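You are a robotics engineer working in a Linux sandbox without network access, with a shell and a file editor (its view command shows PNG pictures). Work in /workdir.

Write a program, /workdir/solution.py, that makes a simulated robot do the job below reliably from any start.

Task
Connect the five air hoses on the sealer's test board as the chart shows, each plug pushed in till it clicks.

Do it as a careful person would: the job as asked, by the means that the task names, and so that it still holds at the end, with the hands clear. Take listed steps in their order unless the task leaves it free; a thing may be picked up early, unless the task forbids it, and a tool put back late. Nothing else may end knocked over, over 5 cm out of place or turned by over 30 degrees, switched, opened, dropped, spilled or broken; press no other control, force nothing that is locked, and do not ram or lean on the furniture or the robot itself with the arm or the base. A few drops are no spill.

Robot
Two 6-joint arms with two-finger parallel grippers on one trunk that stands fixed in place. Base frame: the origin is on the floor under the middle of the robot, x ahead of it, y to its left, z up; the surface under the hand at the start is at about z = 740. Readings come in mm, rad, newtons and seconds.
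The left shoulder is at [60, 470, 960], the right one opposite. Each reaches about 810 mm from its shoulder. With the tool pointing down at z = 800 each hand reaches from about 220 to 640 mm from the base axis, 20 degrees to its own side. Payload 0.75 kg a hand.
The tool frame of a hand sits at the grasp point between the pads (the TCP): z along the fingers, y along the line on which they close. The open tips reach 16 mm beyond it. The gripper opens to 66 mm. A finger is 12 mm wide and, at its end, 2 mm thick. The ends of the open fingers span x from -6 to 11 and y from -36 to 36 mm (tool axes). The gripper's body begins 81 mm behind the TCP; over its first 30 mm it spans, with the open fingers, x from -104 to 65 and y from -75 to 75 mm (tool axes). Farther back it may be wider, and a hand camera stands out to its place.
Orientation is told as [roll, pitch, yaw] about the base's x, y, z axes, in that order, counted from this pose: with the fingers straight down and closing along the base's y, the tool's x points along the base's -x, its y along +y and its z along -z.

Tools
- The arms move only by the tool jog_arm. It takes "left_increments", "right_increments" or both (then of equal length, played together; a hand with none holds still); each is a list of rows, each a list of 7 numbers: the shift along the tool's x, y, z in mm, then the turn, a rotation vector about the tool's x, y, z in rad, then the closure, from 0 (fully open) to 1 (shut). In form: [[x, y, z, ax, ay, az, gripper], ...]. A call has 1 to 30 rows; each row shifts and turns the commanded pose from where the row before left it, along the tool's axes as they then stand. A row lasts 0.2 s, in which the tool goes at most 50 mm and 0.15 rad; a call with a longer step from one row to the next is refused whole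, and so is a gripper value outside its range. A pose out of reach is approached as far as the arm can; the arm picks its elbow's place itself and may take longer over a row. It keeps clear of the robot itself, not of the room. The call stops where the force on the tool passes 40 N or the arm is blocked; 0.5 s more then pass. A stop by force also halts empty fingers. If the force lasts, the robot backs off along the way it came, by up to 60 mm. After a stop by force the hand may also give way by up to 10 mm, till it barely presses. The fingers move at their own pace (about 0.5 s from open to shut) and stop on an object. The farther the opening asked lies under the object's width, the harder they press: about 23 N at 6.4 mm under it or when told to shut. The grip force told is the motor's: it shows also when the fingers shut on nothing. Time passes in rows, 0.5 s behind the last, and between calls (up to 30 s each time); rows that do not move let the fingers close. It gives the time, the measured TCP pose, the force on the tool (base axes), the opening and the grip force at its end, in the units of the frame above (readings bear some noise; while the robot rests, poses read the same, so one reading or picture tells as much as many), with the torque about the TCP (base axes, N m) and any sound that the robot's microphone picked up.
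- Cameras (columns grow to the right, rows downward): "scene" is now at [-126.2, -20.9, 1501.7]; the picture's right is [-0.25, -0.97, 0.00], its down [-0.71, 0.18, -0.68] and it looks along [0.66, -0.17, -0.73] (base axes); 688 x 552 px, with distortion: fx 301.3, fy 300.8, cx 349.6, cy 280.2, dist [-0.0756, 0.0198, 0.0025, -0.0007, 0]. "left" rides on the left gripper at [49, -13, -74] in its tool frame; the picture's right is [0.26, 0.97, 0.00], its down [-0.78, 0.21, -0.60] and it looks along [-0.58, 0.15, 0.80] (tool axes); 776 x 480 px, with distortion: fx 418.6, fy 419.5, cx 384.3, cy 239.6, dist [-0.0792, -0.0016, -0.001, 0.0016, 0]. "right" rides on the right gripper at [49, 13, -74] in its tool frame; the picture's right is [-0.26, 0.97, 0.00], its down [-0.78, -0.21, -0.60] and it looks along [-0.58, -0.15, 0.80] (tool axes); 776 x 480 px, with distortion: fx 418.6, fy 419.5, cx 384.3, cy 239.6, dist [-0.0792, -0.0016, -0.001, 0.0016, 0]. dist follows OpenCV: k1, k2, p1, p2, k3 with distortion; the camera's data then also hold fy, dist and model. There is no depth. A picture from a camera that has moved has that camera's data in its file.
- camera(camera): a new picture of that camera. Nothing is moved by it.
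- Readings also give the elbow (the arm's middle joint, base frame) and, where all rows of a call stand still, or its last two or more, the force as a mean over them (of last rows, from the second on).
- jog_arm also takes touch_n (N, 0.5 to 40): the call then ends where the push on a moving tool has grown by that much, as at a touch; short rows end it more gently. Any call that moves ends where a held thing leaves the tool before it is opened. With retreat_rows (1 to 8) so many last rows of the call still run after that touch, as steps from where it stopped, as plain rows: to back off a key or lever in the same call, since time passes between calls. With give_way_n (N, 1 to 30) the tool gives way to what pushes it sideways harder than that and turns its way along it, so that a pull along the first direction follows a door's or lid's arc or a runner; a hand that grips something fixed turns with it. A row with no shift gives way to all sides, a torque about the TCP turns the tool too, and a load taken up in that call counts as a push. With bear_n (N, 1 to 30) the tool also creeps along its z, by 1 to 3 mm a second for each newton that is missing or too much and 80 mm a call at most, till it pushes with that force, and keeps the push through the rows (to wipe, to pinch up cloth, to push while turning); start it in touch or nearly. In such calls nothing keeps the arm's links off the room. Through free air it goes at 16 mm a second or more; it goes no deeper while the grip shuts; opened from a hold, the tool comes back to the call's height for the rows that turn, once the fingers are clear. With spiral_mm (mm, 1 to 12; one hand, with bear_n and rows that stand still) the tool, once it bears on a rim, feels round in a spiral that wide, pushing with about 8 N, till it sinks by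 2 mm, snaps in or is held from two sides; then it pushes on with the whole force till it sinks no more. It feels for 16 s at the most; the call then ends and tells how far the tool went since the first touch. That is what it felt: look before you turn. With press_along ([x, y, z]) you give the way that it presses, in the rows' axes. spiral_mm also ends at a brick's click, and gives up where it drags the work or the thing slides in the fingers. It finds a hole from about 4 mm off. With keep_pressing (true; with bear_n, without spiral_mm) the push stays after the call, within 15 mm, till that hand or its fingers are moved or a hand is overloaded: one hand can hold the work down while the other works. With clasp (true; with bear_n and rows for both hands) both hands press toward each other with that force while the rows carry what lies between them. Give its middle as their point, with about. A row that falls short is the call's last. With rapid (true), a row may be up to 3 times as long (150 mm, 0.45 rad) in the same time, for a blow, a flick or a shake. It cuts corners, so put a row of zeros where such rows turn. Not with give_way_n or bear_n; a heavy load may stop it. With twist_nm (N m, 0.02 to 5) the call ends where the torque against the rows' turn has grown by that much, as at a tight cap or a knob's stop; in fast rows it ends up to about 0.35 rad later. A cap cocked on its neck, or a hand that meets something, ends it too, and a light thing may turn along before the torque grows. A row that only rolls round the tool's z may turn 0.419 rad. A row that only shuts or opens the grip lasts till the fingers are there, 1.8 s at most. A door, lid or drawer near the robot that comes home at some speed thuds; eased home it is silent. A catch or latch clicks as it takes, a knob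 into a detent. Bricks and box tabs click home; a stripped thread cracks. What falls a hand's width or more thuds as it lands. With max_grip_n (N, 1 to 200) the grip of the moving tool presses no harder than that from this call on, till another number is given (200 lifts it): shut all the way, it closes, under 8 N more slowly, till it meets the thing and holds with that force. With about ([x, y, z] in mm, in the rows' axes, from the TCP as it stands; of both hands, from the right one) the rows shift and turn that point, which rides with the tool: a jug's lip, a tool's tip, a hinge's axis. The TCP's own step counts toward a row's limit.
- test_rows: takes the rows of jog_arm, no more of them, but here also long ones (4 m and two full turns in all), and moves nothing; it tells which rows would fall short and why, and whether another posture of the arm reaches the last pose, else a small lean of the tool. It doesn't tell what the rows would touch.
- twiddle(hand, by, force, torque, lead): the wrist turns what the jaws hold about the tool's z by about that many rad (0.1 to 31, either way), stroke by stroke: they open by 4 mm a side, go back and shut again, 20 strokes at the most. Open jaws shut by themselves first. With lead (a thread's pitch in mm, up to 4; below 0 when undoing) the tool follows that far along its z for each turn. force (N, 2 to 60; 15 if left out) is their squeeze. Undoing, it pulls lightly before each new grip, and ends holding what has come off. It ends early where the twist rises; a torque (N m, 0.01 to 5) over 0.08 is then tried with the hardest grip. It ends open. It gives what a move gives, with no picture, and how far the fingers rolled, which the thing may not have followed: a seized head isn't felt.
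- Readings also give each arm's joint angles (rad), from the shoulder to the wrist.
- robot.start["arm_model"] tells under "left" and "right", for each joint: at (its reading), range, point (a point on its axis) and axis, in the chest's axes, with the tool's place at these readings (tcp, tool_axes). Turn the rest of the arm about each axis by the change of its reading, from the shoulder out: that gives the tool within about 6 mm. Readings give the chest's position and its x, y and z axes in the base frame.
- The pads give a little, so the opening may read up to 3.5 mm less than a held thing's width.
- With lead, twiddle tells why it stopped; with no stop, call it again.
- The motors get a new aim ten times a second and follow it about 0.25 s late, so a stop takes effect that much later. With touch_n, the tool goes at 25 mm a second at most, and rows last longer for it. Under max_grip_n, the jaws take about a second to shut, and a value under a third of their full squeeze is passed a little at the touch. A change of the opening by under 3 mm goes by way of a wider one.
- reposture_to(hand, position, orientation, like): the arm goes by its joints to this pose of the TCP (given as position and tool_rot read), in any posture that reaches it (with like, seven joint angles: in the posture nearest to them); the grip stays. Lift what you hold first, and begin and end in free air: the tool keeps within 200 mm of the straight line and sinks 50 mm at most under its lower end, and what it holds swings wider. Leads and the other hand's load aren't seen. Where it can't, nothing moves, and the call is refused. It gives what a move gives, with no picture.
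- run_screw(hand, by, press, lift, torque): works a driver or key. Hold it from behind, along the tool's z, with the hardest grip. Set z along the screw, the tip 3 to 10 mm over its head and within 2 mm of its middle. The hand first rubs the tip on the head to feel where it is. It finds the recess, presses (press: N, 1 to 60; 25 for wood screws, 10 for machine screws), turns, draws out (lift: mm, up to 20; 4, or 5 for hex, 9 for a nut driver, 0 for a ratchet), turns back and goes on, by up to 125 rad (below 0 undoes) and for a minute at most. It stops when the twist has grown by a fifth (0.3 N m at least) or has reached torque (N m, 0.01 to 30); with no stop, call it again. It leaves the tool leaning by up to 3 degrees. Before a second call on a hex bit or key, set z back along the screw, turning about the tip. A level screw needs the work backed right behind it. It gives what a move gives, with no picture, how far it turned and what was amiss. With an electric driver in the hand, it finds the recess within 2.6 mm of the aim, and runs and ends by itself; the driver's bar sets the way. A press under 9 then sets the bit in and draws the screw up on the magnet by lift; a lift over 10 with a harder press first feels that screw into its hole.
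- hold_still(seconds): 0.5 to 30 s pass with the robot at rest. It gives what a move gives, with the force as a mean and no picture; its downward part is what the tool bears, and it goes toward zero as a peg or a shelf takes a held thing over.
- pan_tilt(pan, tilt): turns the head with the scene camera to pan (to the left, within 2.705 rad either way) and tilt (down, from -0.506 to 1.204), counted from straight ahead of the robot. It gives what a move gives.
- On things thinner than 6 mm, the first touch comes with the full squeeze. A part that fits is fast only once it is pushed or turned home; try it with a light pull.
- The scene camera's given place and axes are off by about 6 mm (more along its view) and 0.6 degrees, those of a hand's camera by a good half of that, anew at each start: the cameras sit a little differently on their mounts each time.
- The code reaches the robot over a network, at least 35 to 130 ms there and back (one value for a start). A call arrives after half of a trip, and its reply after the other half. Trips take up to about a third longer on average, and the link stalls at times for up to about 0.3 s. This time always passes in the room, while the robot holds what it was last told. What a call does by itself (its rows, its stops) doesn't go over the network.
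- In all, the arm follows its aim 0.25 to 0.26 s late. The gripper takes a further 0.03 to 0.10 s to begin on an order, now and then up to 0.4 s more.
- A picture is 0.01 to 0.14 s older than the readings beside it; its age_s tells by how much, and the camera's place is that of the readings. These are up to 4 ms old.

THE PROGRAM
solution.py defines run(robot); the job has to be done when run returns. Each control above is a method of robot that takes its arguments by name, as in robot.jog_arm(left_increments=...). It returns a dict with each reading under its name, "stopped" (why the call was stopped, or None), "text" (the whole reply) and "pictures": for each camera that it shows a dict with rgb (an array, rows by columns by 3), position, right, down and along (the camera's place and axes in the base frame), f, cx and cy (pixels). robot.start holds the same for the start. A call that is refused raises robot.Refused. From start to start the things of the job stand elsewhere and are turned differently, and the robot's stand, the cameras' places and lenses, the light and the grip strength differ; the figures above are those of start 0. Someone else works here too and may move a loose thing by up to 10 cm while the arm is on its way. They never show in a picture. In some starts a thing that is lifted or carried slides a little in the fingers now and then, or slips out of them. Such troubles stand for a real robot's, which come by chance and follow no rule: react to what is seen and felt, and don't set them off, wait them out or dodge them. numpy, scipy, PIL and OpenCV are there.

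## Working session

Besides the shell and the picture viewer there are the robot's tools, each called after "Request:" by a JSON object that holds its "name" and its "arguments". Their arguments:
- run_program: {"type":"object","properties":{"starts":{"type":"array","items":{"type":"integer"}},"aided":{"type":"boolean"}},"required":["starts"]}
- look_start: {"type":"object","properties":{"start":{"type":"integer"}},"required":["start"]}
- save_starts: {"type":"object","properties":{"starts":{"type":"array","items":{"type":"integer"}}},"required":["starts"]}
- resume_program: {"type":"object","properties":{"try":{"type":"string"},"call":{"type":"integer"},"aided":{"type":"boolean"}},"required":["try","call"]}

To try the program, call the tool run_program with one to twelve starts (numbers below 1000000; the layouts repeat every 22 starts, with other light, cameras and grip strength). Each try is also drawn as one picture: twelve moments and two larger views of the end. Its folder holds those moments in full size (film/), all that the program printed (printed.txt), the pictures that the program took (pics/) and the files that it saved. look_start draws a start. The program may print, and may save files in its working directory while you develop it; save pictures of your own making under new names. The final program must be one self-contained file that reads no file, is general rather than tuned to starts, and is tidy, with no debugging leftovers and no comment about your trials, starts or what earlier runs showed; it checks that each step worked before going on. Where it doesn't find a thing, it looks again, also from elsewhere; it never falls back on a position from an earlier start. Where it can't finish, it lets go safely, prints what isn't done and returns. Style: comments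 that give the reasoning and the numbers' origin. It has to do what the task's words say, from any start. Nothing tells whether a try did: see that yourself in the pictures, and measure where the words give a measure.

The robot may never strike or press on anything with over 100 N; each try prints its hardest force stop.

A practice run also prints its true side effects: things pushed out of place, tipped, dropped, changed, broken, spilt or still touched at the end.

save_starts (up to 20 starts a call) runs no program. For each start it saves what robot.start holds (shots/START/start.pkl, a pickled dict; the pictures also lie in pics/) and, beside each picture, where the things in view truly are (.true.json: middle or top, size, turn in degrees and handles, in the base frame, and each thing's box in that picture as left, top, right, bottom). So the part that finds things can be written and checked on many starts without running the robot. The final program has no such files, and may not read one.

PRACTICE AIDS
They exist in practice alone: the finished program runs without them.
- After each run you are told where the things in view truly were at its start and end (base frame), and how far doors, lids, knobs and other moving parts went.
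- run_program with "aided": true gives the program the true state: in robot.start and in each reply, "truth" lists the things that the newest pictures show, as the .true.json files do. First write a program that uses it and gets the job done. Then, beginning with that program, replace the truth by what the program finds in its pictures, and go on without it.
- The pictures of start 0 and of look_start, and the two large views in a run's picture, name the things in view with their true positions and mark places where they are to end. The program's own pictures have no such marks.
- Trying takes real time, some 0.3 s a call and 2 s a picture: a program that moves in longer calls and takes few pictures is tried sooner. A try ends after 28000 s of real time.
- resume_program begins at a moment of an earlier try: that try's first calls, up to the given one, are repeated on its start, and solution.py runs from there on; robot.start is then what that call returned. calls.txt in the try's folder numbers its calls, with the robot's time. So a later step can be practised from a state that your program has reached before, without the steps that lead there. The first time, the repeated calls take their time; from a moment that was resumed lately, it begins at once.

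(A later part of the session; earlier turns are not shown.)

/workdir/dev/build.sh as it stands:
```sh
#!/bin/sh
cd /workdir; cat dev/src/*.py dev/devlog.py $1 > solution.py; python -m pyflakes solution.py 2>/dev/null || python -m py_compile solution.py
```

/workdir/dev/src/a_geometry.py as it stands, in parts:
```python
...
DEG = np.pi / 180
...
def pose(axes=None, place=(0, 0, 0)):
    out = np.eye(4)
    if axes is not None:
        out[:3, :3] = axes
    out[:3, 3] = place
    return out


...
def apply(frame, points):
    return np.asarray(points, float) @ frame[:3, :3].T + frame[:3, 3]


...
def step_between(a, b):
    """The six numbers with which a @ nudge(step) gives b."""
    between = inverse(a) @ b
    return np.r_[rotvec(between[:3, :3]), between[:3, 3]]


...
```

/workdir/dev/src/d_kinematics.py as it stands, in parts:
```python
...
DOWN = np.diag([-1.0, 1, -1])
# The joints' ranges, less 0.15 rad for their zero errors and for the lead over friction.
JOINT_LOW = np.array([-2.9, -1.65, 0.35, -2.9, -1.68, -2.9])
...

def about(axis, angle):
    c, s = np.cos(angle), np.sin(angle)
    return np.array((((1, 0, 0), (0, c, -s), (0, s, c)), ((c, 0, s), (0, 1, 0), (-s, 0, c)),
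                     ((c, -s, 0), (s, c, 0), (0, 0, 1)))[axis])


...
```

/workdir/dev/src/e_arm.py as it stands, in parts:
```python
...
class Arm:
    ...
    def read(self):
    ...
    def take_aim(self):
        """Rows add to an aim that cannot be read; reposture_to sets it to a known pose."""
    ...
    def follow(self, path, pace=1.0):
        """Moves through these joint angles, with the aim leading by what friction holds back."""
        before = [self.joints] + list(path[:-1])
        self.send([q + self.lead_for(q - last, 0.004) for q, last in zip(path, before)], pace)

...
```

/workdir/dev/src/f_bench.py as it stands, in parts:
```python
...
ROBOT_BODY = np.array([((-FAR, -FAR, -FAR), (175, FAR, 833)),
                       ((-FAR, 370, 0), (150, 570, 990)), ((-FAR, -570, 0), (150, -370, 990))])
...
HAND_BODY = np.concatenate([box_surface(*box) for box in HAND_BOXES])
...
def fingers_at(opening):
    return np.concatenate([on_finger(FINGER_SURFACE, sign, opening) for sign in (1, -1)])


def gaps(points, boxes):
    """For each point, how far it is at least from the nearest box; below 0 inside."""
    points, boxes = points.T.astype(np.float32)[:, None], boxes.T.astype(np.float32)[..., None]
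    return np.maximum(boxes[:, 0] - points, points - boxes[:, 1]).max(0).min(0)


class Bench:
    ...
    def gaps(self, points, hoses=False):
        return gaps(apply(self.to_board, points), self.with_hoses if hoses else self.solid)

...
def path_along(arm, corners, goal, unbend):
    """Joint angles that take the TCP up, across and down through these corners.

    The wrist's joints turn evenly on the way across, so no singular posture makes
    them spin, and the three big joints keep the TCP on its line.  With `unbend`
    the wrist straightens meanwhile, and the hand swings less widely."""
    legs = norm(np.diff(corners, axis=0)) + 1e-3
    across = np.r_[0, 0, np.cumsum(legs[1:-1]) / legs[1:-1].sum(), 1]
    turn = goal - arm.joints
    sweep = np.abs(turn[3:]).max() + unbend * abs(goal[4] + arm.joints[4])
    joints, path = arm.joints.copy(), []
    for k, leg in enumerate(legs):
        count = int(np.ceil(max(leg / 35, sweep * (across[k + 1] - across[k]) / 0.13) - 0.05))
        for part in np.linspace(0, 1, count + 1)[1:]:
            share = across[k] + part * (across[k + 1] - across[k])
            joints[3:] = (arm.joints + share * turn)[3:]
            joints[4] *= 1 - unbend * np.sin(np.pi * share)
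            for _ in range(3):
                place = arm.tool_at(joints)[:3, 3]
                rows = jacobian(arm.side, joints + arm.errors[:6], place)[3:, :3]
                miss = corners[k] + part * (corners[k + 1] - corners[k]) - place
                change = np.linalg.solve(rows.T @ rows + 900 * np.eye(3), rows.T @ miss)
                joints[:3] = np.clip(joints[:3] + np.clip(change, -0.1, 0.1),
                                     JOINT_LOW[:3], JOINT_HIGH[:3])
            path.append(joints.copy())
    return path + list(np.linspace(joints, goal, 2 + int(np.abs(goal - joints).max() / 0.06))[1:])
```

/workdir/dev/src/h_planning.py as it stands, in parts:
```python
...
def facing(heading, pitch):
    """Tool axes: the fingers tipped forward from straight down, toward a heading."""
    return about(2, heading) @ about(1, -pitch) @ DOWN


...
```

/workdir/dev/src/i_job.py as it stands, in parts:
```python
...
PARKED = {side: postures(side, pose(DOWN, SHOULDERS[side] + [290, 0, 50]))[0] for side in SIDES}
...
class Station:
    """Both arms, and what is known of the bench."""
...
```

```bash
cd /workdir && cp tmp/final_v2.py solution.py; grep -h -B1 -E " (cut|other|blocked) " runs/030_*/log.txt | grep -v " ok " | grep -v '^--' | sed 's/left hand out of reach, approached as far as the arm can: //' | cut -c1-220; for s in 302206 777677 190883 452449; do echo $s; python - <<E
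L=[l.split() for l in open('runs/025_start$s/calls.txt')]
print([ (l[0],l[1]) for l in L if l[3]=='reposture_to'])
print(''.join({'camera':'c','jog_arm':'j','reposture_to':'R'}[l[3]] for l in L))
E
done
```

```text
take_aim left True [  3.9 -15.6  -5.8  40.3   6.2 -39.2]
40 1 0 True cut [ 0.6 -0.1  1.7  0.6  1.6  1.4] [ 0.1 -0.2  2.  -2.5 -1.  -1.2] [ 0.5 -0.6  2.5 -1.8 -0.  -0.2]
take_aim left True [ -2.4 -15.8  -6.6 -15.8  -4.4  16.6]
52 1 0 True cut [ 0.6 -0.   1.6 -0.1  1.5  1.2] [ 0.3 -0.1  1.9 -2.8 -1.2  2.1] [ 0.5 -0.6  2.5 -1.   0.   1.1]
take_aim left True [  1.3 -14.2  -7.   16.9  -0.  -20. ]
78 0 0 True cut [ 0.1  0.1  1.6  0.5  1.7 -2. ] [ 1.1 -0.7  2.3  2.5 -1.1 -2.1] [ 0.5 -0.8  2.6  1.5  0.  -1.9]
4 1 0 True other [ 0.  -0.7  2.1  0.1  1.4 -0.5] [ 0.3 -0.7  2.2 -2.7 -0.8  2.5] [ 0.3 -0.7  2.3  0.4  0.8 -0.6]
take_aim left True [  2.  -12.9  -6.8  51.3   3.  -50.5]
36 0 0 True cut [ 0.7 -0.1  2.1 -1.   1.5  2. ] [-0.4 -0.9  2.3 -2.5 -1.2  2.1] [ 0.2 -1.   2.7 -2.   0.1  2.3]
64 1 0 True other [ 0.1 -0.3  1.9  0.2  1.2 -0.5] [-0.1 -0.6  2.4 -2.3 -0.9  1.8] [-0.1 -0.6  2.4  0.9  0.9 -1.4]
82 1 0 True other [ 0.3 -0.4  2.  -2.8 -1.1  2.3] [ 0.7 -0.2  1.9 -0.2  1.5 -1.4] [ 0.5 -0.2  1.9 -3.1 -1.4  1.5]
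take_aim left True [  1.8 -16.3  -8.  -26.9   5.3  23. ]
0 0 0 True cut [-0.  -0.2  2.   0.   1.4 -0. ] [ 0.6 -0.4  2.1 -2.2 -1.   1.9] [ 0.7 -0.9  2.6 -1.   0.   0.8]
take_aim left True [ -2.  -16.3  -5.9   3.1   6.1  -7.8]
41 1 0.3 True cut [ 0.4 -0.1  1.7  0.1  1.7  0.3] [ 0.8 -0.1  1.7  2.8 -1.1  0.8] [ 0.6 -0.5  2.4  2.   0.   0.4]
58 1 0 True other [ 0.6  0.3  1.3  0.6  2.  -2. ] [-0.2 -0.6  2.5 -2.1 -0.7  1.8] [-0.2 -0.6  2.5  1.   0.7 -1.4]
take_aim left True [  1.5 -14.2  -7.2   4.7  -4.5  -7.6]
76 1 0 False cut [ 0.2 -0.3  1.8  2.9 -1.1 -2.6] [-0.1 -0.5  2.1 -2.6 -1.4  1.8] [ 0.1 -0.8  2.6  0.9  0.  -1.1]
88 1 0 True other [ 0.7 -0.2  1.8 -0.4  2.   2.4] [ 1.   0.1  1.8  2.3 -1.5 -1.2] [ 1.   0.1  1.8 -0.8  1.5  1.9]
302206
[('4', '4.5'), ('6', '8.1'), ('23', '43.2'), ('114', '197.7'), ('207', '326.6'), ('398', '584.7'), ('457', '670.6'), ('526', '777.1')]
ccjRjRcjcjcjcjcjcjcjcjRjcjcjcjcjcjcjcjjcjcjcjcjcjjjjjcjjcjcjjcjjjjjjjjjjjjjjjjcjcjcjjjjjcjcjjcjjjjjjjjjjjjjjjjjcjRjcjcjjjjjcjcjcjjcjjjjjjjjjjjjjjjjjjcjcjcjjjjjcjcjjcjjjjjjjjjcjjjjjjjjjcjjjjjjjjjjjjjjjjjjjcjRjcjcjjjjjcjcjcjjcjjjjjjjjjjjjjjjjjcjcjcjjjjjcjcjjcjjjjjjjjjjjjjjjjcjcjcjcjcjcjjjjjcjjcjcjjcjjjjjjjjjcjjjjjjjjjcjjjjjjjjjcjjjjjjjjjcjjjjjjjjjcjjjjjjjjjcjjjjjjjjjjjjjjjjjcjcjcjcjjjjjcjjjjjjjcjRjcjcjjjjjcjjjjjjjjcjcjjcjjjjjjjjjcjjcjjjjjjjjjjjjjjjjjjcjjRjcjcjjjjjcjjcjcjjcjjjjjjjjjjjjjjjjjjcjcjcjjjjjcjcjjcjjjjjjjjjjjjjjjjR
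777677
[('4', '4.7'), ('6', '7.6'), ('23', '42.7'), ('111', '192.4'), ('191', '322.8'), ('271', '449.6'), ('360', '585.8'), ('394', '640.2'), ('465', '747.7')]
ccjRjRcjcjcjcjcjcjcjcjRjcjcjcjcjcjjcjcjcjcjcjjjjjcjjcjcjjcjjjjjjjjjjjjjjjjjcjcjcjjjjjcjcjjcjjjjjjjjjjjjjjjjjcjRjcjcjcjcjcjjjjjcjjcjcjjcjjjjjjjjjjjjjjjjjcjcjcjjjjjcjcjjcjjjjjjjjjjjjjjjjjjcjcjRjcjcjcjjjjjcjcjcjjcjjjjjjjjjjjjjjjjcjcjcjjjjjcjcjjcjjjjjjjjjjjjjjjcjcjcjcjjcjcjRjjjjcjcjcjcjcjcjjjjjcjjjjjjjjcjcjcjjcjjjjjjjjjcjjjcjjjjjjjjjjjjjjjjjcjcjcjjjjjcjjjjjjjcjRjcjcjjjjjcjcjjcjjjjjjjjjjjjjjjjcjRjcjcjjjjjcjjcjjcjjcjjjjjjjjjjjjjjjjjjcjcjcjjjjjcjcjjcjjjjjjjjjjjjjjjjjR
190883
[('4', '4.9'), ('6', '7.0'), ('23', '41.9'), ('109', '177.8'), ('177', '273.6'), ('306', '466.9'), ('339', '511.5'), ('343', '519.2'), ('350', '535.9'), ('429', '649.8')]
ccjRjRcjcjcjcjcjcjcjcjRjcjcjcjcjcjjcjcjcjcjcjjjjjcjcjcjjcjjjjjjjjjjjjjjjjjcjcjcjjjjjcjcjjcjjjjjjjjjjjjjjjjcjRjcjcjjjjjcjcjcjjcjjjjjjjjjjjjjjjjjcjcjcjjjjjcjcjjcjjjjjjjjjjjjjjjjjRjcjcjcjcjjjjjcjjcjcjjcjjjjjjjjjjjjjjjjcjcjcjjjjjcjcjjcjjjjjjjjjjjjjjjjcjcjcjjjjjcjcjcjjcjjjjjjjjjjjjjjjjjjjcjcjcjjjjjcjjjjjjjjcjRjcjcjjjjjcjcjjcjjjjjjjjjjjjjjjjjRjcjRjjcjcjRjcjcjcjjjjjcjjjjjjjjcjjcjcjjcjjjjjjjjjjjjjjjjjcjcjcjjjjjcjcjjcjjjjjjjjjjjjjjjjR
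452449
[('4', '4.5'), ('6', '8.4'), ('23', '43.7'), ('29', '57.7'), ('116', '196.8'), ('189', '307.1'), ('263', '423.9'), ('360', '578.9'), ('440', '698.0')]
ccjRjRcjcjcjcjcjcjcjcjRjcjcjRjcjcjcjcjcjcjcjcjjjjjcjcjcjjcjjjjjjjjjjjjjjjjjcjcjcjcjcjjjjjcjcjjcjjjjjjjjjjjjjjjjjjcjRjcjcjjjjjcjcjcjjcjjjjjjjjjjjjjjjjjjcjcjcjjjjjcjcjjcjjjjjjjjjjjjjjjjjcjcjRjcjcjcjjjjjcjjcjcjjcjjjjjjjjjjjjjjjjjjjcjcjcjjjjjcjcjjcjjjjjjjjjjjjjjjjcjRjcjcjjjjjcjjcjcjjcjjjjjjjjjjjjjjjjjjjcjcjcjjjjjcjjjjjjjcjcjcjjjjjcjcjjcjjjjjjjjjjjjjjjjjcjcjcjcjRjcjcjjjjjcjjjjjjjjcjjcjcjjcjjjjjjjjjjjjjjjjjjcjcjcjjjjjcjcjjcjjjjjjjjjjjjjjjjjjR
```

```bash
cd /workdir && python - <<'E'
p='dev/src/f_bench.py'; s=open(p).read()
a="            joints[4] *= 1 - unbend * np.sin(np.pi * share)\n"
b="            joints[4] -= unbend * np.sin(np.pi * share) * (joints[4] - np.clip(joints[4], -0.3, 0.3))\n"
assert a in s; s=s.replace(a,b)
a='''    the wrist straightens meanwhile, and the hand swings less widely."""'''
b='''    the wrist straightens meanwhile, and the hand swings less widely.  It keeps 0.3 rad
    of bend: while it is quite straight, rows cannot tell its two rolls apart."""'''
assert a in s; s=s.replace(a,b)
open(p,'w').write(s)
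E
sh dev/build.sh
```

```text
(no output)
```

Request:
{"name": "run_program", "arguments": {"starts": [302206,777677,190883,239354]}}

```text
start 302206: the program ran to its end; ended at 692 s after 446 calls; force stops 0; side effects: none; picture: runs/031_start302206/film.png
truly, at the start (base frame, mm): black air hose middle [397.0, -66.0, 744.0]; black hose plug middle [386.0, 82.0, 747.0], turned 119.0 degrees; black hose plug middle [408.0, -214.0, 747.0], turned 104.0 degrees; blue air hose middle [327.0, 170.0, 743.0]; blue hose plug middle [321.0, 348.0, 747.0], turned 102.0 degrees; blue hose plug middle [333.0, -7.0, 747.0], turned 125.0 degrees; red air hose middle [275.0, -353.0, 743.0]; red hose plug middle [282.0, -176.0, 747.0], turned 106.0 degrees; red hose plug middle [269.0, -531.0, 747.0], turned 108.0 degrees; yellow air hose middle [292.0, 156.0, 743.0]; yellow hose plug middle [282.0, 334.0, 747.0], turned 117.0 degrees; yellow hose plug middle [302.0, -22.0, 747.0], turned 105.0 degrees; green air hose middle [350.0, -304.0, 743.0]; green hose plug middle [342.0, -126.0, 747.0], turned 107.0 degrees; green hose plug middle [358.0, -482.0, 747.0], turned 109.0 degrees
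truly, at the end (base frame, mm): black air hose middle [556.0, -67.0, 865.0]; black hose plug middle [595.0, -110.0, 803.0], turned 132.0 degrees; black hose plug middle [495.0, -80.0, 797.0], turned 180.0 degrees; blue air hose middle [563.0, 43.0, 880.0]; blue hose plug middle [570.0, 100.0, 803.0], turned -37.0 degrees; blue hose plug middle [495.0, 0.0, 797.0], turned -175.0 degrees; red air hose middle [521.0, 37.0, 833.0]; red hose plug middle [571.0, 150.0, 803.0], turned 70.0 degrees; red hose plug middle [495.0, -40.0, 797.0], turned 177.0 degrees; yellow air hose middle [558.0, -210.0, 871.0]; yellow hose plug middle [570.0, -310.0, 803.0], turned 5.0 degrees; yellow hose plug middle [495.0, -120.0, 797.0], turned 178.0 degrees; green air hose middle [566.0, -204.0, 877.0]; green hose plug middle [495.0, -160.0, 797.0], turned 2.0 degrees; green hose plug middle [570.0, -260.0, 803.0], turned -157.0 degrees
IN P; IN OUT; IN A; IN UP; IN D; IN OPEN; IN B; lay DOWN; re DOWN; IN DOWN; IN C; IN SHUT; All five hoses are connected.
sim 691 real 1071 cpu 68 pics 108

start 777677: the program ran to its end; ended at 824 s after 519 calls; force stops 0; side effects: none; picture: runs/031_start777677/film.png
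truly, at the start (base frame, mm): black air hose middle [355.0, -5.0, 744.0]; black hose plug middle [358.0, 143.0, 747.0], turned 114.0 degrees; black hose plug middle [352.0, -153.0, 747.0], turned 99.0 degrees; blue air hose middle [255.0, 113.0, 745.0]; blue hose plug middle [313.0, 276.0, 747.0], turned 156.0 degrees; blue hose plug middle [281.0, -49.0, 747.0], turned 34.0 degrees; red air hose middle [229.0, -320.0, 743.0]; red hose plug middle [234.0, -143.0, 747.0], turned 107.0 degrees; red hose plug middle [226.0, -498.0, 747.0], turned 109.0 degrees; yellow air hose middle [283.0, 173.0, 743.0]; yellow hose plug middle [254.0, 347.0, 747.0], turned 87.0 degrees; yellow hose plug middle [314.0, 0.0, 747.0], turned 77.0 degrees; green air hose middle [335.0, -377.0, 743.0]; green hose plug middle [292.0, -204.0, 747.0], turned 118.0 degrees; green hose plug middle [379.0, -549.0, 747.0], turned 121.0 degrees; air line chart middle [722.0, -50.0, 873.0], turned -92.0 degrees
truly, at the end (base frame, mm): black air hose middle [504.0, -73.0, 872.0]; black hose plug middle [545.0, -109.0, 803.0], turned 138.0 degrees; black hose plug middle [445.0, -80.0, 797.0], turned 176.0 degrees; blue air hose middle [519.0, 25.0, 864.0]; blue hose plug middle [445.0, 0.0, 797.0], turned -20.0 degrees; blue hose plug middle [520.0, 100.0, 803.0], turned 92.0 degrees; red air hose middle [470.0, 35.0, 839.0]; red hose plug middle [445.0, -40.0, 797.0], turned 18.0 degrees; red hose plug middle [520.0, 150.0, 803.0], turned 163.0 degrees; yellow air hose middle [471.0, -201.0, 837.0]; yellow hose plug middle [520.0, -310.0, 803.0], turned 162.0 degrees; yellow hose plug middle [445.0, -120.0, 797.0], turned 179.0 degrees; green air hose middle [512.0, -202.0, 882.0];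 green hose plug middle [445.0, -160.0, 797.0], turned 2.0 degrees; green hose plug middle [520.0, -260.0, 803.0], turned -178.0 degrees
IN P; IN OUT; IN A; IN UP; IN D; IN OPEN; M B; re B; IN B; lay DOWN; IN DOWN; re C; IN C; re SHUT; IN SHUT; All five hoses are connected.
sim 823 real 1291 cpu 85 pics 124

start 190883: the program ran to its end; ended at 663 s after 478 calls; force stops 0; side effects: none; picture: runs/031_start190883/film.png
truly, at the start (base frame, mm): black air hose middle [335.0, -231.0, 744.0]; black hose plug middle [351.0, -84.0, 747.0], turned 109.0 degrees; black hose plug middle [318.0, -378.0, 747.0], turned 67.0 degrees; blue air hose middle [312.0, 111.0, 743.0]; blue hose plug middle [326.0, 288.0, 747.0], turned 95.0 degrees; blue hose plug middle [296.0, -67.0, 747.0], turned 118.0 degrees; red air hose middle [308.0, -421.0, 743.0]; red hose plug middle [256.0, -251.0, 747.0], turned 125.0 degrees; red hose plug middle [361.0, -591.0, 747.0], turned 127.0 degrees; yellow air hose middle [239.0, 36.0, 743.0]; yellow hose plug middle [268.0, 211.0, 747.0], turned 104.0 degrees; green air hose middle [368.0, -435.0, 744.0]; green hose plug middle [307.0, -268.0, 747.0], turned -75.0 degrees; green hose plug middle [433.0, -601.0, 747.0], turned 125.0 degrees
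truly, at the end (base frame, mm): black air hose middle [511.0, -119.0, 828.0]; black hose plug middle [445.0, -130.0, 797.0], turned 1.0 degrees; black hose plug middle [545.0, -160.0, 803.0], turned -102.0 degrees; blue air hose middle [509.0, -5.0, 884.0]; blue hose plug middle [520.0, 50.0, 803.0], turned -17.0 degrees; blue hose plug middle [445.0, -50.0, 797.0], turned 178.0 degrees; red air hose middle [476.0, -10.0, 855.0]; red hose plug middle [445.0, -90.0, 797.0], turned 1.0 degrees; red hose plug middle [520.0, 100.0, 803.0], turned -166.0 degrees; yellow air hose middle [508.0, -257.0, 870.0]; yellow hose plug middle [520.0, -360.0, 803.0], turned 52.0 degrees; yellow hose plug middle [445.0, -170.0, 798.0], turned 160.0 degrees; green air hose middle [518.0, -250.0, 875.0]; green hose plug middle [445.0, -210.0, 797.0], turned 31.0 degrees; green hose plug middle [520.0, -310.0, 803.0], turned -170.0 degrees
IN P; re OUT; IN OUT; IN A; IN UP; IN D; IN OPEN; IN B; IN DOWN; re C; IN C; IN SHUT; All five hoses are connected.
sim 663 real 1091 cpu 73 pics 111

start 239354: the program ran to its end; ended at 692 s after 459 calls; force stops 0; side effects: none; picture: runs/031_start239354/film.png
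truly, at the start (base frame, mm): black air hose middle [351.0, -142.0, 744.0]; black hose plug middle [346.0, 6.0, 747.0], turned 119.0 degrees; black hose plug middle [356.0, -290.0, 747.0], turned 87.0 degrees; blue air hose middle [332.0, 119.0, 743.0]; blue hose plug middle [348.0, 296.0, 747.0], turned 94.0 degrees; blue hose plug middle [315.0, -58.0, 747.0], turned 118.0 degrees; red air hose middle [262.0, -383.0, 743.0]; red hose plug middle [341.0, -226.0, 747.0], turned 36.0 degrees; red hose plug middle [234.0, -553.0, 747.0], turned 141.0 degrees; yellow air hose middle [259.0, 203.0, 743.0]; yellow hose plug middle [287.0, 379.0, 747.0], turned 105.0 degrees; yellow hose plug middle [231.0, 27.0, 747.0], turned 92.0 degrees; green air hose middle [293.0, -297.0, 745.0]; green hose plug middle [256.0, -123.0, 747.0], turned 143.0 degrees; green hose plug middle [326.0, -472.0, 747.0], turned 81.0 degrees
truly, at the end (base frame, mm): black air hose middle [506.0, -83.0, 874.0]; black hose plug middle [445.0, -80.0, 797.0], turned 0.0 degrees; black hose plug middle [545.0, -110.0, 803.0], turned -109.0 degrees; blue air hose middle [513.0, 44.0, 881.0]; blue hose plug middle [520.0, 100.0, 803.0], turned -16.0 degrees; blue hose plug middle [445.0, 0.0, 797.0], turned -178.0 degrees; red air hose middle [470.0, 35.0, 838.0]; red hose plug middle [445.0, -40.0, 797.0], turned -2.0 degrees; red hose plug middle [520.0, 150.0, 803.0], turned -167.0 degrees; yellow air hose middle [508.0, -206.0, 869.0]; yellow hose plug middle [521.0, -310.0, 803.0], turned 34.0 degrees; yellow hose plug middle [445.0, -120.0, 797.0], turned 179.0 degrees; green air hose middle [518.0, -200.0, 876.0]; green hose plug middle [445.0, -160.0, 797.0], turned -2.0 degrees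; green hose plug middle [520.0, -260.0, 803.0], turned 162.0 degrees
IN P; IN OUT; IN A; IN UP; IN D; IN OPEN; IN B; lay DOWN; IN DOWN; A view is left out: the left arm was stopped: stopped in row 28 (left hand): the arm was blocked; the commanded pose is now the measured one
A view is left out: the left arm was stopped: stopped in row 21 (left hand): the arm was blocked; the commanded pose is now the measured one
re C; IN C; IN SHUT; All five hoses are connected.
sim 692 real 1065 cpu 71 pics 113
```

```bash
cd /workdir && cp tmp/final_v2.py solution.py; awk '/== red kicker/{f=1} f' runs/031_start239354/log.txt | grep -E "travel|note|take_aim|==|IN |search|pick" | head -40 | sed 's/left hand out of reach, approached as far as the arm can: //' | cut -c1-230; grep fingers runs/031_start239354/log.txt; echo; grep -B8 -A3 "MISHAP" runs/031_start777677/log.txt | cut -c1-260; grep -c MISS runs/031_*/log.txt; grep -h note runs/031_*/log.txt | cut -c1-220
```

```text
== red kicker DOWN 444.9
  travel right 19 [ 33.   6. 102.  12.  89.  27.] lag [-4. -6. 10.  6. -4. -2.]
  d082 search [ 289. -275.] [(([ 327., -262.,  746.]), ([-0.8, -0.6,  0. ]), (0.72))]
 pick right red [ 327.2 -261.5  745.7] [-0.8 -0.6  0. ] slant 90.0 lean 0.0 along -2 24.0 cost 6.34
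  travel right 13 [ 39.  10. 129.   1.  42.  -5.] lag [ 4. 18. -9.  1. -2.  7.]
  travel right 15 [65. 55. 51.  6. 73. 89.] lag [  2.  -3.  17.   1. -14.   4.]
  travel right 9 [ 58.  37.  55.  19.  80. 112.] lag [ -1. -20.   5.   3.  -7.   0.]
  d086 search [286.  63.] [(([289.,  54., 748.]), ([-0.5,  0.9,  0. ]), (0.82))]
 pick left red [289.1  54.2 747.8] [-0.5  0.9  0. ] slant 65.0 lean 0.0 along -2 24.0 cost 1.48
  travel right 19 [  0. -12. 113.   0.  79.   0.] lag [ 0. -1.  9.  2. -4.  3.]
take_aim right True [  0.3 -16.3  -6.4  -2.    1.2  -0.2]
  travel left 19 [65. 52. 56. -7. 97. -2.] lag [  2. -13.  26.   2. -17.   4.]
  travel left 23 [ 55.  35. 108.  70. -49. -43.] lag [-0.  8. -7.  1. -5.  0.]
IN kicker DOWN d092
== yellow valve C 523.0
  travel left 19 [ 75.  30.  66. 164. -69.  27.] lag [-1. -2. -3.  4. -1.  3.]
  d093 search [288. -87.] [(([246.,  26., 745.]), ([-0.2, -1. , -0. ]), (0.7))]
  travel left 19 [ 50.  -2. 112. 164. -91. 152.] lag [-1.  2.  5.  1. -5.  2.]
  d094 search [284. 325.] [(([297., 376., 748.]), ([0.1, 1. , 0.1]), (0.71)), (([245.,  24., 746.]), ([-0.1, -1. , -0. ]), (0.65))]
  travel left 4 [ 51. -12. 122. 165. -90. 153.] lag [  1. -16.   9.   3.  -7.  -3.]
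  d095 search [246. 363.] [(([297., 376., 746.]), ([ 0.1,  1. , -0. ]), (0.72)), (([245.,  26., 747.]), ([-0.1, -1. , -0. ]), (0.65))]
   note 560.6 ['stopped in row 28 (left hand): the arm was blocked; the commanded pose is now the measured one']
take_aim left True [-14.4  -5.1 -12.1  29.   -1.2  -2.8]
   note 566.6 ['stopped in row 21 (left hand): the arm was blocked; the commanded pose is now the measured one']
take_aim left True [ -4.3  -5.9 -10.1  18.    2.6 -12.8]
  travel left 44 [28. 23. 76.  2. 98. 23.] lag [ 4. 10. -0.  3.  7.  3.]
  d096 search [397. 289.] []
 pick right yellow [245.2  25.6 746.8] [-0.1 -1.  -0. ] slant 90.0 lean -10.0 along -2 24.0 cost 4.65
  travel left 8 [ -0. -12. 113.  -0.  79.  -0.] lag [ -3. -10.  11.   5.  -4.  -3.]
take_aim left True [  0.  -16.   -7.   -2.    1.5  -0.5]
  travel right 21 [ 64.  40.  78.  12.  65. -28.] lag [ -2.  -5.  17.   4. -14.  -4.]
  travel right 6 [ 58.  28. 104.   1.  49. -36.] lag [ -2. -20.   3.  -2.  -2.   2.]
  travel right 22 [ 40. -15. 104.   1.  92. 126.] lag [-3. -4. -0. -1. -7.  3.]
  travel right 14 [ 62.  32. 110. -89.  51. 130.] lag [-0.  2. -4. -2. -0. -3.]
IN valve C d105
== yellow gate SHUT 643.7
  travel right 21 [ 22.  -0. 110.   9.  89.  16.] lag [ 1. -2.  3.  5.  3. -0.]
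  d106 search [ 290. -350.] [(([ 336., -316.,  749.]), ([-0.9, -0.5, -0.2]), (0.71))]
 pick right yellow [ 336.1 -315.9  748.8] [-0.9 -0.5 -0.2] slant 57.0 lean 0.0 along -2 24.0 cost 0.94
  travel right 9 [ 30.  21. 113.   2.  69.  -4.] lag [  1.   6.   5.   2. -10.   1.]
d004 fingers 0.84 [ 0.5 -0.7  0.1] [-2.7  0.1 -0.8  6.6  1.6  1.9 -0.3  0.2 11.2  0.6 -0.9 -0.2 -0.4  0.2 -0.2 -0.  -0.1  1.5  0.5  1.4]
d011 fingers 0.86 [ 0.1 -0.4 -0.2] [ 0.7  0.2  0.1 -1.1 -0.7  5.1 -0.1 -0.1 16.6 -2.6  0.7  0.1  0.2 -0.1 -0.2  0.1  0.2 -0.8 -1.4 -4.7]

  travel right 5 [59. 33. 60. 15. 98. 58.] lag [ -1.  17. -20.   6.  11.   2.]
  d074 search [231. -43.] [(([ 230., -140.,  746.]), ([0. , 1. , 0.1]), (0.74))]
 pick right red [ 222.2 -492.8  747.8] [-0. -1.  0.] slant 90.0 lean -10.0 along -2 24.0 cost 7.71
  travel right 31 [-11.  -3. 148.  -9.  45. -95.] lag [ 0.  3. -5. -2.  2.  4.]
   d075 plug 0.66 True [ 222.4 -493.1  747. ] [ -1.2 -57.3  -1.3]
   note 455.6 ["right hand out of reach, approached as far as the arm can: row 3 (row 3: the arm would meet the robot's body; short by 4.0 mm and 0.0 rad)"]
take_aim right True [ -2.  -17.4  -7.1  -0.    0.1  -4.3]
M valve B
MISHAP the right arm fell short
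  travel right 23 [ -2. -13. 123.  -3.  91.  -3.] lag [-1. -0.  4.  2.  8.  0.]
  d076 search [ 231. -493.] [(([ 222., -493.,  747.]), ([-0., -1., -0.]), (0.75))]
  travel right 10 [47.  9. 97. 12. 89. 44.] lag [  1.  16. -10.   4.   0.   1.]
runs/031_start190883/log.txt:3
runs/031_start239354/log.txt:0
runs/031_start302206/log.txt:0
runs/031_start777677/log.txt:2
   note 560.6 ['stopped in row 28 (left hand): the arm was blocked; the commanded pose is now the measured one']
   note 566.6 ['stopped in row 21 (left hand): the arm was blocked; the commanded pose is now the measured one']
   note 455.6 ["right hand out of reach, approached as far as the arm can: row 3 (row 3: the arm would meet the robot's body; short by 4.0 mm and 0.0 rad)"]
```

```bash
cd /workdir && awk '$2>550 && $2<582' runs/031_start239354/calls.txt | tr '\n' ';'; python - <<'E'
import pickle,glob
f=sorted(glob.glob('shots/*/start.pkl'))[0]
d=pickle.load(open(f,'rb'))
m=d['arm_model']['left']
print([j['range'] for j in m['joints']] if 'joints' in m else m)
E
cat > solution.py <<'E'
def run(robot):
    print('\n'.join(l for l in robot.start['text'].split('\n') if not l.startswith(('right','chest','head'))))
E
```

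```text
370 554.5 s jog_arm;371 560.6 s jog_arm;372 561.4 s reposture_to;373 566.6 s jog_arm;374 567.5 s reposture_to;375 574.6 s jog_arm;376 578.0 s jog_arm;377 578.0 s camera;378 580.6 s jog_arm;379 581.4 s reposture_to;{'at': [1.08612, 0.49812, 0.0, 0.91769, 0.00052, 1.73974, 1.0842], 'range': [[-3.05433, 3.05433], [-1.81514, 1.22173], [0.0, 0.0], [0.03491, 3.10669], [-3.05433, 3.05433], [-1.8326, 2.19911], [-3.05433, 3.05433]], 'point': [[60.0, 470.0, -48.0], [60.0, 470.0, 0.0], [60.0, 470.0, 0.0], [151.2, 296.9, 235.1], [243.2, 122.0, 265.9], [289.2, 34.6, 281.3], [288.5, 35.9, 176.6]], 'axis': [[0.0, 0.0, -1.0], [0.8849, 0.4659, 0.0], [0.0, 0.0, 0.0], [0.8849, 0.4659, 0.0], [-0.4603, 0.8743, -0.1542], [0.8849, 0.4658, -0.0006], [0.0071, -0.0122, 0.9999]], 'slides': [False, False, False, False, False, False, False], 'tcp': [287.9, 37.0, 81.6], 'tool_axes': [[-1.0, 0.0013, 0.0063], [0.0013, 0.9999, 0.0121], [-0.0063, 0.0122, -0.9999]]}
```

Request:
{"name": "resume_program", "arguments": {"try": "031_start239354", "call": 371}}

```text
start 239354: the program ran to its end; ended at 561 s after 0 calls; force stops 0; side effects: none; picture: runs/032_start239354/film.png
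truly, at the start (base frame, mm): black air hose middle [351.0, -142.0, 744.0]; black hose plug middle [346.0, 6.0, 747.0], turned 119.0 degrees; black hose plug middle [356.0, -290.0, 747.0], turned 87.0 degrees; blue air hose middle [332.0, 119.0, 743.0]; blue hose plug middle [348.0, 296.0, 747.0], turned 94.0 degrees; blue hose plug middle [315.0, -58.0, 747.0], turned 118.0 degrees; red air hose middle [262.0, -383.0, 743.0]; red hose plug middle [341.0, -226.0, 747.0], turned 36.0 degrees; red hose plug middle [234.0, -553.0, 747.0], turned 141.0 degrees; yellow air hose middle [259.0, 203.0, 743.0]; yellow hose plug middle [287.0, 379.0, 747.0], turned 105.0 degrees; yellow hose plug middle [231.0, 27.0, 747.0], turned 92.0 degrees; green air hose middle [293.0, -297.0, 745.0]; green hose plug middle [256.0, -123.0, 747.0], turned 143.0 degrees; green hose plug middle [326.0, -472.0, 747.0], turned 81.0 degrees
truly, at the end (base frame, mm): black air hose middle [506.0, -83.0, 874.0]; black hose plug middle [445.0, -80.0, 797.0], turned 0.0 degrees; black hose plug middle [545.0, -110.0, 803.0], turned -109.0 degrees; blue air hose middle [513.0, 44.0, 881.0]; blue hose plug middle [520.0, 100.0, 803.0], turned -16.0 degrees; blue hose plug middle [445.0, 0.0, 797.0], turned -178.0 degrees; red air hose middle [470.0, 35.0, 838.0]; red hose plug middle [445.0, -40.0, 797.0], turned -2.0 degrees; red hose plug middle [520.0, 150.0, 803.0], turned -167.0 degrees; yellow air hose middle [258.0, 203.0, 743.0]; yellow hose plug middle [287.0, 379.0, 747.0], turned 4.0 degrees; yellow hose plug middle [231.0, 27.0, 747.0], turned 119.0 degrees; green air hose middle [512.0, -202.0, 881.0]; green hose plug middle [445.0, -160.0, 797.0], turned -2.0 degrees; green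 hose plug middle [520.0, -260.0, 803.0], turned 162.0 degrees
time_s: 560.6
left_position: [244.6, 418.6, 1158.2]
left_tool_rot: [-0.365, -0.794, 0.299]
left_force: [-1.4, -4.1, 3.9]
left_moment: [0.61, -0.27, 0.34]
left_gripper_width: 65.7
left_finger_force: 0.0
left_joint angles: [0.541, -1.044, 0.0, 2.178, 2.862, -1.196, -2.466]
left_elbow: [-136.1, 587.9, 1162.0]
left joints allow a turn about the tool's z of: [0.524, -5.585]
stops so far: 1
stopped in row 28 (left hand): the arm was blocked; the commanded pose is now the measured one
```

Request:
{"name": "resume_program", "arguments": {"try": "031_start239354", "call": 373}}

```text
start 239354: the program ran to its end; ended at 567 s after 0 calls; force stops 0; side effects: none; picture: runs/033_start239354/film.png
truly, at the start (base frame, mm): black air hose middle [351.0, -142.0, 744.0]; black hose plug middle [346.0, 6.0, 747.0], turned 119.0 degrees; black hose plug middle [356.0, -290.0, 747.0], turned 87.0 degrees; blue air hose middle [332.0, 119.0, 743.0]; blue hose plug middle [348.0, 296.0, 747.0], turned 94.0 degrees; blue hose plug middle [315.0, -58.0, 747.0], turned 118.0 degrees; red air hose middle [262.0, -383.0, 743.0]; red hose plug middle [341.0, -226.0, 747.0], turned 36.0 degrees; red hose plug middle [234.0, -553.0, 747.0], turned 141.0 degrees; yellow air hose middle [259.0, 203.0, 743.0]; yellow hose plug middle [287.0, 379.0, 747.0], turned 105.0 degrees; yellow hose plug middle [231.0, 27.0, 747.0], turned 92.0 degrees; green air hose middle [293.0, -297.0, 745.0]; green hose plug middle [256.0, -123.0, 747.0], turned 143.0 degrees; green hose plug middle [326.0, -472.0, 747.0], turned 81.0 degrees
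truly, at the end (base frame, mm): black air hose middle [506.0, -83.0, 874.0]; black hose plug middle [445.0, -80.0, 797.0], turned 0.0 degrees; black hose plug middle [545.0, -110.0, 803.0], turned -109.0 degrees; blue air hose middle [513.0, 44.0, 881.0]; blue hose plug middle [520.0, 100.0, 803.0], turned -16.0 degrees; blue hose plug middle [445.0, 0.0, 797.0], turned -178.0 degrees; red air hose middle [470.0, 35.0, 838.0]; red hose plug middle [445.0, -40.0, 797.0], turned -2.0 degrees; red hose plug middle [520.0, 150.0, 803.0], turned -167.0 degrees; yellow air hose middle [258.0, 203.0, 743.0]; yellow hose plug middle [287.0, 379.0, 747.0], turned 4.0 degrees; yellow hose plug middle [231.0, 27.0, 747.0], turned 119.0 degrees; green air hose middle [512.0, -202.0, 881.0]; green hose plug middle [445.0, -160.0, 797.0], turned -2.0 degrees; green hose plug middle [520.0, -260.0, 803.0], turned 162.0 degrees
time_s: 566.6
left_position: [285.0, 427.8, 1160.5]
left_tool_rot: [1.229, -1.415, -1.407]
left_force: [1.4, -3.0, 3.5]
left_moment: [1.49, -0.29, 0.34]
left_gripper_width: 65.7
left_finger_force: 0.0
left_joint angles: [0.258, -1.243, 0.0, 2.62, 2.808, -0.262, -2.962]
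left_elbow: [-196.1, 537.9, 1113.0]
left joints allow a turn about the tool's z of: [0.349, -6.109]
stops so far: 2
stopped in row 21 (left hand): the arm was blocked; the commanded pose is now the measured one
```

```bash
cd /workdir && cat > dev/x_stop.py <<'E'

def run(robot):
    np.set_printoptions(precision=3)
    st = Station(robot); _job.append(st)
    for arm in st.arms:
        arm.follow(list(np.linspace(arm.joints, PARKED[arm.side], 5)[1:]), 0.8); arm.take_aim()
    arm = st.arms[0]
    def go(q, n=20):
        try: arm.follow(list(np.linspace(arm.joints, q, n + 1)[1:]))
        except Mishap as m: print('  ', str(m)[:70])
    q = np.array([0.6, -0.5, 2.0, 0, 1.4, 0]); go(q, 8)
    q[4] = -0.9; go(q, 17); q[3] = 2.7; go(q, 20); arm.take_aim()
    for v in np.arange(2.74, 3.03, 0.04):
        q[3] = v; go(q, 1)
        print('q4 %.2f read %.3f lag %.0f' % (v, arm.joints[3], 1e3 * (arm.aim_joints - arm.joints)[3]), arm.link.readings['left_moment'])
    q[3] = 2.7; q[5] = -2.7; go(q, 20); arm.take_aim()
    for v in np.arange(2.74, 3.03, 0.04):
        q[5] = -v; go(q, 1)
        print('q6 %.2f read %.3f lag %.0f' % (-v, arm.joints[5], 1e3 * (arm.aim_joints - arm.joints)[5]), arm.link.readings['left_moment'])
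E
sh dev/build.sh dev/x_stop.py
```

```text
(no output)
```

Request:
{"name": "run_program", "arguments": {"starts": [239354], "aided": true}}

```text
start 239354: the program ran to its end; ended at 42 s after 29 calls; force stops 0; side effects: none; picture: runs/034_start239354/film.png
truly, at the start (base frame, mm): black air hose middle [351.0, -142.0, 744.0]; black hose plug middle [346.0, 6.0, 747.0], turned 119.0 degrees; black hose plug middle [356.0, -290.0, 747.0], turned 87.0 degrees; blue air hose middle [332.0, 119.0, 743.0]; blue hose plug middle [348.0, 296.0, 747.0], turned 94.0 degrees; blue hose plug middle [315.0, -58.0, 747.0], turned 118.0 degrees; red air hose middle [262.0, -383.0, 743.0]; red hose plug middle [341.0, -226.0, 747.0], turned 36.0 degrees; red hose plug middle [234.0, -553.0, 747.0], turned 141.0 degrees; yellow air hose middle [259.0, 203.0, 743.0]; yellow hose plug middle [287.0, 379.0, 747.0], turned 105.0 degrees; yellow hose plug middle [231.0, 27.0, 747.0], turned 92.0 degrees; green air hose middle [293.0, -297.0, 745.0]; green hose plug middle [256.0, -123.0, 747.0], turned 143.0 degrees; green hose plug middle [326.0, -472.0, 747.0], turned 81.0 degrees
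truly, at the end (base frame, mm): black air hose middle [351.0, -142.0, 744.0]; black hose plug middle [346.0, 6.0, 747.0], turned 119.0 degrees; black hose plug middle [356.0, -290.0, 747.0], turned 87.0 degrees; blue air hose middle [332.0, 119.0, 743.0]; blue hose plug middle [348.0, 296.0, 747.0], turned 94.0 degrees; blue hose plug middle [315.0, -58.0, 747.0], turned 118.0 degrees; red air hose middle [262.0, -383.0, 743.0]; red hose plug middle [341.0, -226.0, 747.0], turned 36.0 degrees; red hose plug middle [234.0, -553.0, 747.0], turned 141.0 degrees; yellow air hose middle [259.0, 203.0, 743.0]; yellow hose plug middle [287.0, 379.0, 747.0], turned 105.0 degrees; yellow hose plug middle [231.0, 27.0, 747.0], turned 92.0 degrees; green air hose middle [293.0, -297.0, 745.0]; green hose plug middle [256.0, -123.0, 747.0], turned 143.0 degrees; green hose plug middle [326.0, -472.0, 747.0], turned 81.0 degrees
q4 2.74 read 2.741 lag 4 [0.1, 0.09, 0.09]
q4 2.78 read 2.785 lag -0 [-0.07, -0.12, -0.07]
q4 2.82 read 2.833 lag -8 [0.13, 0.11, 0.07]
q4 2.86 read 2.868 lag -3 [-0.06, -0.15, -0.05]
q4 2.90 read 2.898 lag 7 [0.13, 0.12, 0.08]
q4 2.94 read 2.942 lag 3 [0.11, -0.13, 0.03]
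q4 2.98 read 2.942 lag 43 [0.38, -0.42, -0.03]
q4 3.02 read 2.946 lag 79 [1.2, -0.65, 0.14]
q6 -2.74 read -2.731 lag -15 [0.05, 0.16, 0.07]
q6 -2.78 read -2.781 lag -5 [0.0, 0.04, 0.01]
q6 -2.82 read -2.819 lag -7 [-0.11, -0.03, 0.0]
q6 -2.86 read -2.853 lag -13 [-0.01, 0.0, 0.0]
q6 -2.90 read -2.892 lag -14 [-0.13, -0.08, -0.08]
q6 -2.94 read -2.950 lag 4 [0.11, 0.11, 0.08]
q6 -2.98 read -2.985 lag -1 [-0.02, 0.05, 0.05]
q6 -3.02 read -3.017 lag -9 [-0.05, -0.14, -0.03]
```

```bash
cd /workdir && cp tmp/final_v2.py solution.py; python - <<'E'
import glob,re
import numpy as np
np.set_printoptions(precision=1,suppress=True,linewidth=160)
E={};T=[]
for f in sorted(glob.glob('runs/0[1-3]*/log.txt')):
    L=open(f).read().split('\n'); k=0
    for i,l in enumerate(L):
        m=re.match(r'd\d+ fingers \S+ \[.*?\] \[(.*?)\]',l)
        if m and len(m[1].split())==20: E[f.split('start')[1],k]=np.array(m[1].split(),float)[:6]; k+=1
        m=re.match(r'\s*travel (\w+) (\d+) \[(.*?)\] lag',l)
        if m and f[5:8] in('017','020','031'):
            q=np.array(m[3].split(),float)
            ctx=[x for x in L[max(0,i-3):i] if 'travel' not in x and 'take_aim' not in x]
            kind='search' if 'search' in L[i+1] else 'pick' if ' plug ' in L[i+1] else 'carry' if ctx and 'carry' in ctx[-1] else 'other'
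            T.append((f[5:].split('/')[0],kind,q,int(m[2])))
e=np.array(list(E.values())); print(len(e),'sd',e.std(0),'max',np.abs(e).max(0))
q=np.array([t[2] for t in T]); print(len(q),q.min(0),q.max(0))
for t in T:
    if abs(t[2][3])>140 or abs(t[2][5])>158: print(*t)
E
```

```text
142 sd [0.8 0.2 0.4 2.2 1.3 2. ] max [2.7 1.7 1.6 6.6 3.7 5.1]
1818 [ -11.  -27.   20. -166.  -95. -153.] [ 82.  63. 151. 166. 112. 158.]
017_start57 other [  12.   13.  115. -146.  -39.  100.] 17
017_start58 other [  18.   16.  111. -145.  -35.  112.] 16
017_start58 search [ 69.  39.  50. 166. -73.  41.] 20
017_start58 search [ 69.  39.  50. 166. -73.  41.] 18
017_start60 other [  21.    8.  122. -142.  -30.  107.] 17
017_start60 search [ 75.  31.  64. 164. -70.  28.] 18
017_start60 search [ 75.  31.  64. 164. -70.  28.] 20
017_start60 search [ 50.  -2. 111. 164. -91. 152.] 19
017_start60 search [ 82.  14.  90. 160. -94. 139.] 7
017_start60 search [ 62.  -3. 117. 159. -95. 150.] 8
017_start61 search [ 69.  37.  53. 166. -70.  43.] 18
017_start62 other [  30.   11.  118. -149.  -30.  126.] 17
017_start65 other [  22.    8.  122. -145.  -31.  112.] 17
020_start102 other [  18.   16.  112. -145.  -35.  113.] 16
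020_start102 search [ 69.  37.  53. 166. -71.  42.] 19
020_start88 other [  21.   31.   77. -166.  -66.  109.] 6
020_start89 other [  22.    9.  123. -143.  -32.  111.] 16
020_start90 other [  19.   17.  109. -145.  -34.  114.] 16
020_start90 other [  23.   33.   79. -159.  -61.  105.] 6
020_start90 other [  26.   27.   86. -162.  -54.  123.] 5
020_start90 search [ 71.  41.  45. 165. -82.  57.] 19
020_start92 other [  17.   15.  111. -141.  -35.  109.] 17
020_start92 other [  21.   31.   80. -156.  -61.  101.] 6
020_start92 other [  25.   25.   88. -158.  -55.  119.] 5
020_start93 other [  20.   17.  110. -148.  -35.  114.] 16
020_start93 other [  25.   33.   80. -162.  -62.  105.] 6
020_start93 other [  28.   27.   87. -165.  -55.  124.] 5
020_start93 search [ 70.  39.  51. 164. -72.  37.] 18
020_start97 other [  30.   10.  120. -149.  -30.  122.] 18
020_start97 other [  31.   26.   90. -160.  -58.  109.] 6
020_start97 other [  36.   21.   95. -165.  -52.  130.] 5
020_start98 other [  28.   13.  116. -146.  -29.  122.] 18
031_start190883 other [  12.    6.  126. -141.  -35.   97.] 16
031_start239354 other [  21.   10.  121. -142.  -30.  107.] 18
031_start239354 search [ 75.  30.  66. 164. -69.  27.] 19
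031_start239354 search [ 50.  -2. 112. 164. -91. 152.] 19
031_start239354 search [ 51. -12. 122. 165. -90. 153.] 4
031_start302206 other [  18.   15.  112. -145.  -35.  112.] 17
031_start302206 other [  23.   31.   81. -159.  -62.  104.] 6
031_start302206 other [  26.   25.   88. -162.  -55.  122.] 5
031_start302206 search [ 69.  39.  49. 166. -74.  41.] 19
031_start777677 other [  21.    9.  122. -145.  -31.  111.] 16
```

```bash
cd /workdir && python - <<'E'
p='dev/src/d_kinematics.py'; s=open(p).read()
a=s[s.index("# The joints' ranges, less 0.15"):s.index("\n\n\ndef about")]
b='''# The joints' ranges, less 0.15 rad for their zero errors, which shift the true end stops,
# and for the lead over friction.  The rolls' zeros are off by up to 7 degrees: they get more.
JOINT_LOW = np.array([-2.9, -1.65, 0.35, -2.65, -1.68, -2.8])
JOINT_HIGH = np.array([2.9, 1.1, 2.95, 2.65, 2.05, 2.8])'''
open(p,'w').write(s.replace(a,b))
E
cat > dev/x_foot.py <<'E'

def run(robot):
    st = Station(robot); _job.append(st)
    for arm in st.arms:
        arm.follow(list(np.linspace(arm.joints, PARKED[arm.side], 5)[1:]), 0.8); arm.take_aim()
    arm = st.arms[1]; arm.jaws = 24
    arm.follow(list(np.linspace(arm.joints, np.array([0, -5, 120, 0, 65, -90]) * DEG, 14)[1:])); arm.take_aim()
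    pts = np.concatenate([fingers_at(24), HAND_BODY]); margin = np.minimum(7, 0.1 * (16 - pts[:, 2]) - 2)
    for lean in (0, 10, 20):
        axes = about(1, lean * DEG) @ facing(np.sign(-arm.aim[1, 0]) * np.pi / 2, 0)
        for y in (-340, -380, -420, -470, -520, -560):
            out = []
            for z in (745, 775, 810):
                lo, hi = 150, 300
                for _ in range(6):
                    x = (lo + hi) / 2
                    a, b = pose(axes, [320, y, z]), pose(axes, [x, y, z])
                    rows = [[*s[3:], *s[:3], 1 - 24 / 66] for s in (step_between(arm.aim, a), step_between(a, b))]
                    t = robot.test_rows(right_increments=[[float(v) for v in r] for r in rows])['text']
                    if 'body' in t: lo = x
                    else: hi = x
                mine = next(x for x in range(150, 320) if (gaps(apply(pose(axes, [x, y, z]), pts), ROBOT_BODY) - margin).min() >= 0)
                out.append('%d/%d' % (hi, mine))
            print('lean', lean, 'y', y, *out)
E
sh dev/build.sh dev/x_foot.py
```

```text
(no output)
```

Request:
{"name": "run_program", "arguments": {"starts": [777677], "aided": true}}

```text
start 777677: the program ran to its end; ended at 52 s after 332 calls; force stops 0; side effects: none; picture: runs/035_start777677/film.png
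truly, at the start (base frame, mm): black air hose middle [355.0, -5.0, 744.0]; black hose plug middle [358.0, 143.0, 747.0], turned 114.0 degrees; black hose plug middle [352.0, -153.0, 747.0], turned 99.0 degrees; blue air hose middle [255.0, 113.0, 745.0]; blue hose plug middle [313.0, 276.0, 747.0], turned 156.0 degrees; blue hose plug middle [281.0, -49.0, 747.0], turned 34.0 degrees; red air hose middle [229.0, -320.0, 743.0]; red hose plug middle [234.0, -143.0, 747.0], turned 107.0 degrees; red hose plug middle [226.0, -498.0, 747.0], turned 109.0 degrees; yellow air hose middle [283.0, 173.0, 743.0]; yellow hose plug middle [254.0, 347.0, 747.0], turned 87.0 degrees; yellow hose plug middle [314.0, 0.0, 747.0], turned 77.0 degrees; green air hose middle [335.0, -377.0, 743.0]; green hose plug middle [292.0, -204.0, 747.0], turned 118.0 degrees; green hose plug middle [379.0, -549.0, 747.0], turned 121.0 degrees; air line chart middle [722.0, -50.0, 873.0], turned -92.0 degrees
truly, at the end (base frame, mm): black air hose middle [355.0, -5.0, 744.0]; black hose plug middle [358.0, 143.0, 747.0], turned 114.0 degrees; black hose plug middle [352.0, -153.0, 747.0], turned 99.0 degrees; blue air hose middle [255.0, 113.0, 745.0]; blue hose plug middle [313.0, 276.0, 747.0], turned 156.0 degrees; blue hose plug middle [281.0, -49.0, 747.0], turned 34.0 degrees; red air hose middle [229.0, -320.0, 743.0]; red hose plug middle [234.0, -143.0, 747.0], turned 107.0 degrees; red hose plug middle [226.0, -498.0, 747.0], turned 109.0 degrees; yellow air hose middle [283.0, 173.0, 743.0]; yellow hose plug middle [254.0, 347.0, 747.0], turned 87.0 degrees; yellow hose plug middle [314.0, 0.0, 747.0], turned 77.0 degrees; green air hose middle [335.0, -377.0, 743.0]; green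 hose plug middle [292.0, -204.0, 747.0], turned 118.0 degrees; green hose plug middle [379.0, -549.0, 747.0], turned 121.0 degrees
lean 0 y -340 250/257 215/232 208/232
lean 0 y -380 250/257 225/232 217/232
lean 0 y -420 250/257 241/232 234/232
lean 0 y -470 250/257 243/232 239/232
lean 0 y -520 250/257 243/232 239/232
lean 0 y -560 250/257 225/232 220/232
lean 10 y -340 236/243 206/218 201/218
lean 10 y -380 236/243 213/218 201/218
lean 10 y -420 236/243 227/218 215/218
lean 10 y -470 236/243 229/218 217/218
lean 10 y -520 236/243 229/218 222/218
lean 10 y -560 236/243 213/218 201/218
lean 20 y -340 213/215 199/202 196/202
lean 20 y -380 213/215 199/202 196/202
lean 20 y -420 213/215 210/202 196/202
lean 20 y -470 213/215 213/202 196/202
lean 20 y -520 213/215 215/202 199/202
lean 20 y -560 210/215 199/202 196/202
```

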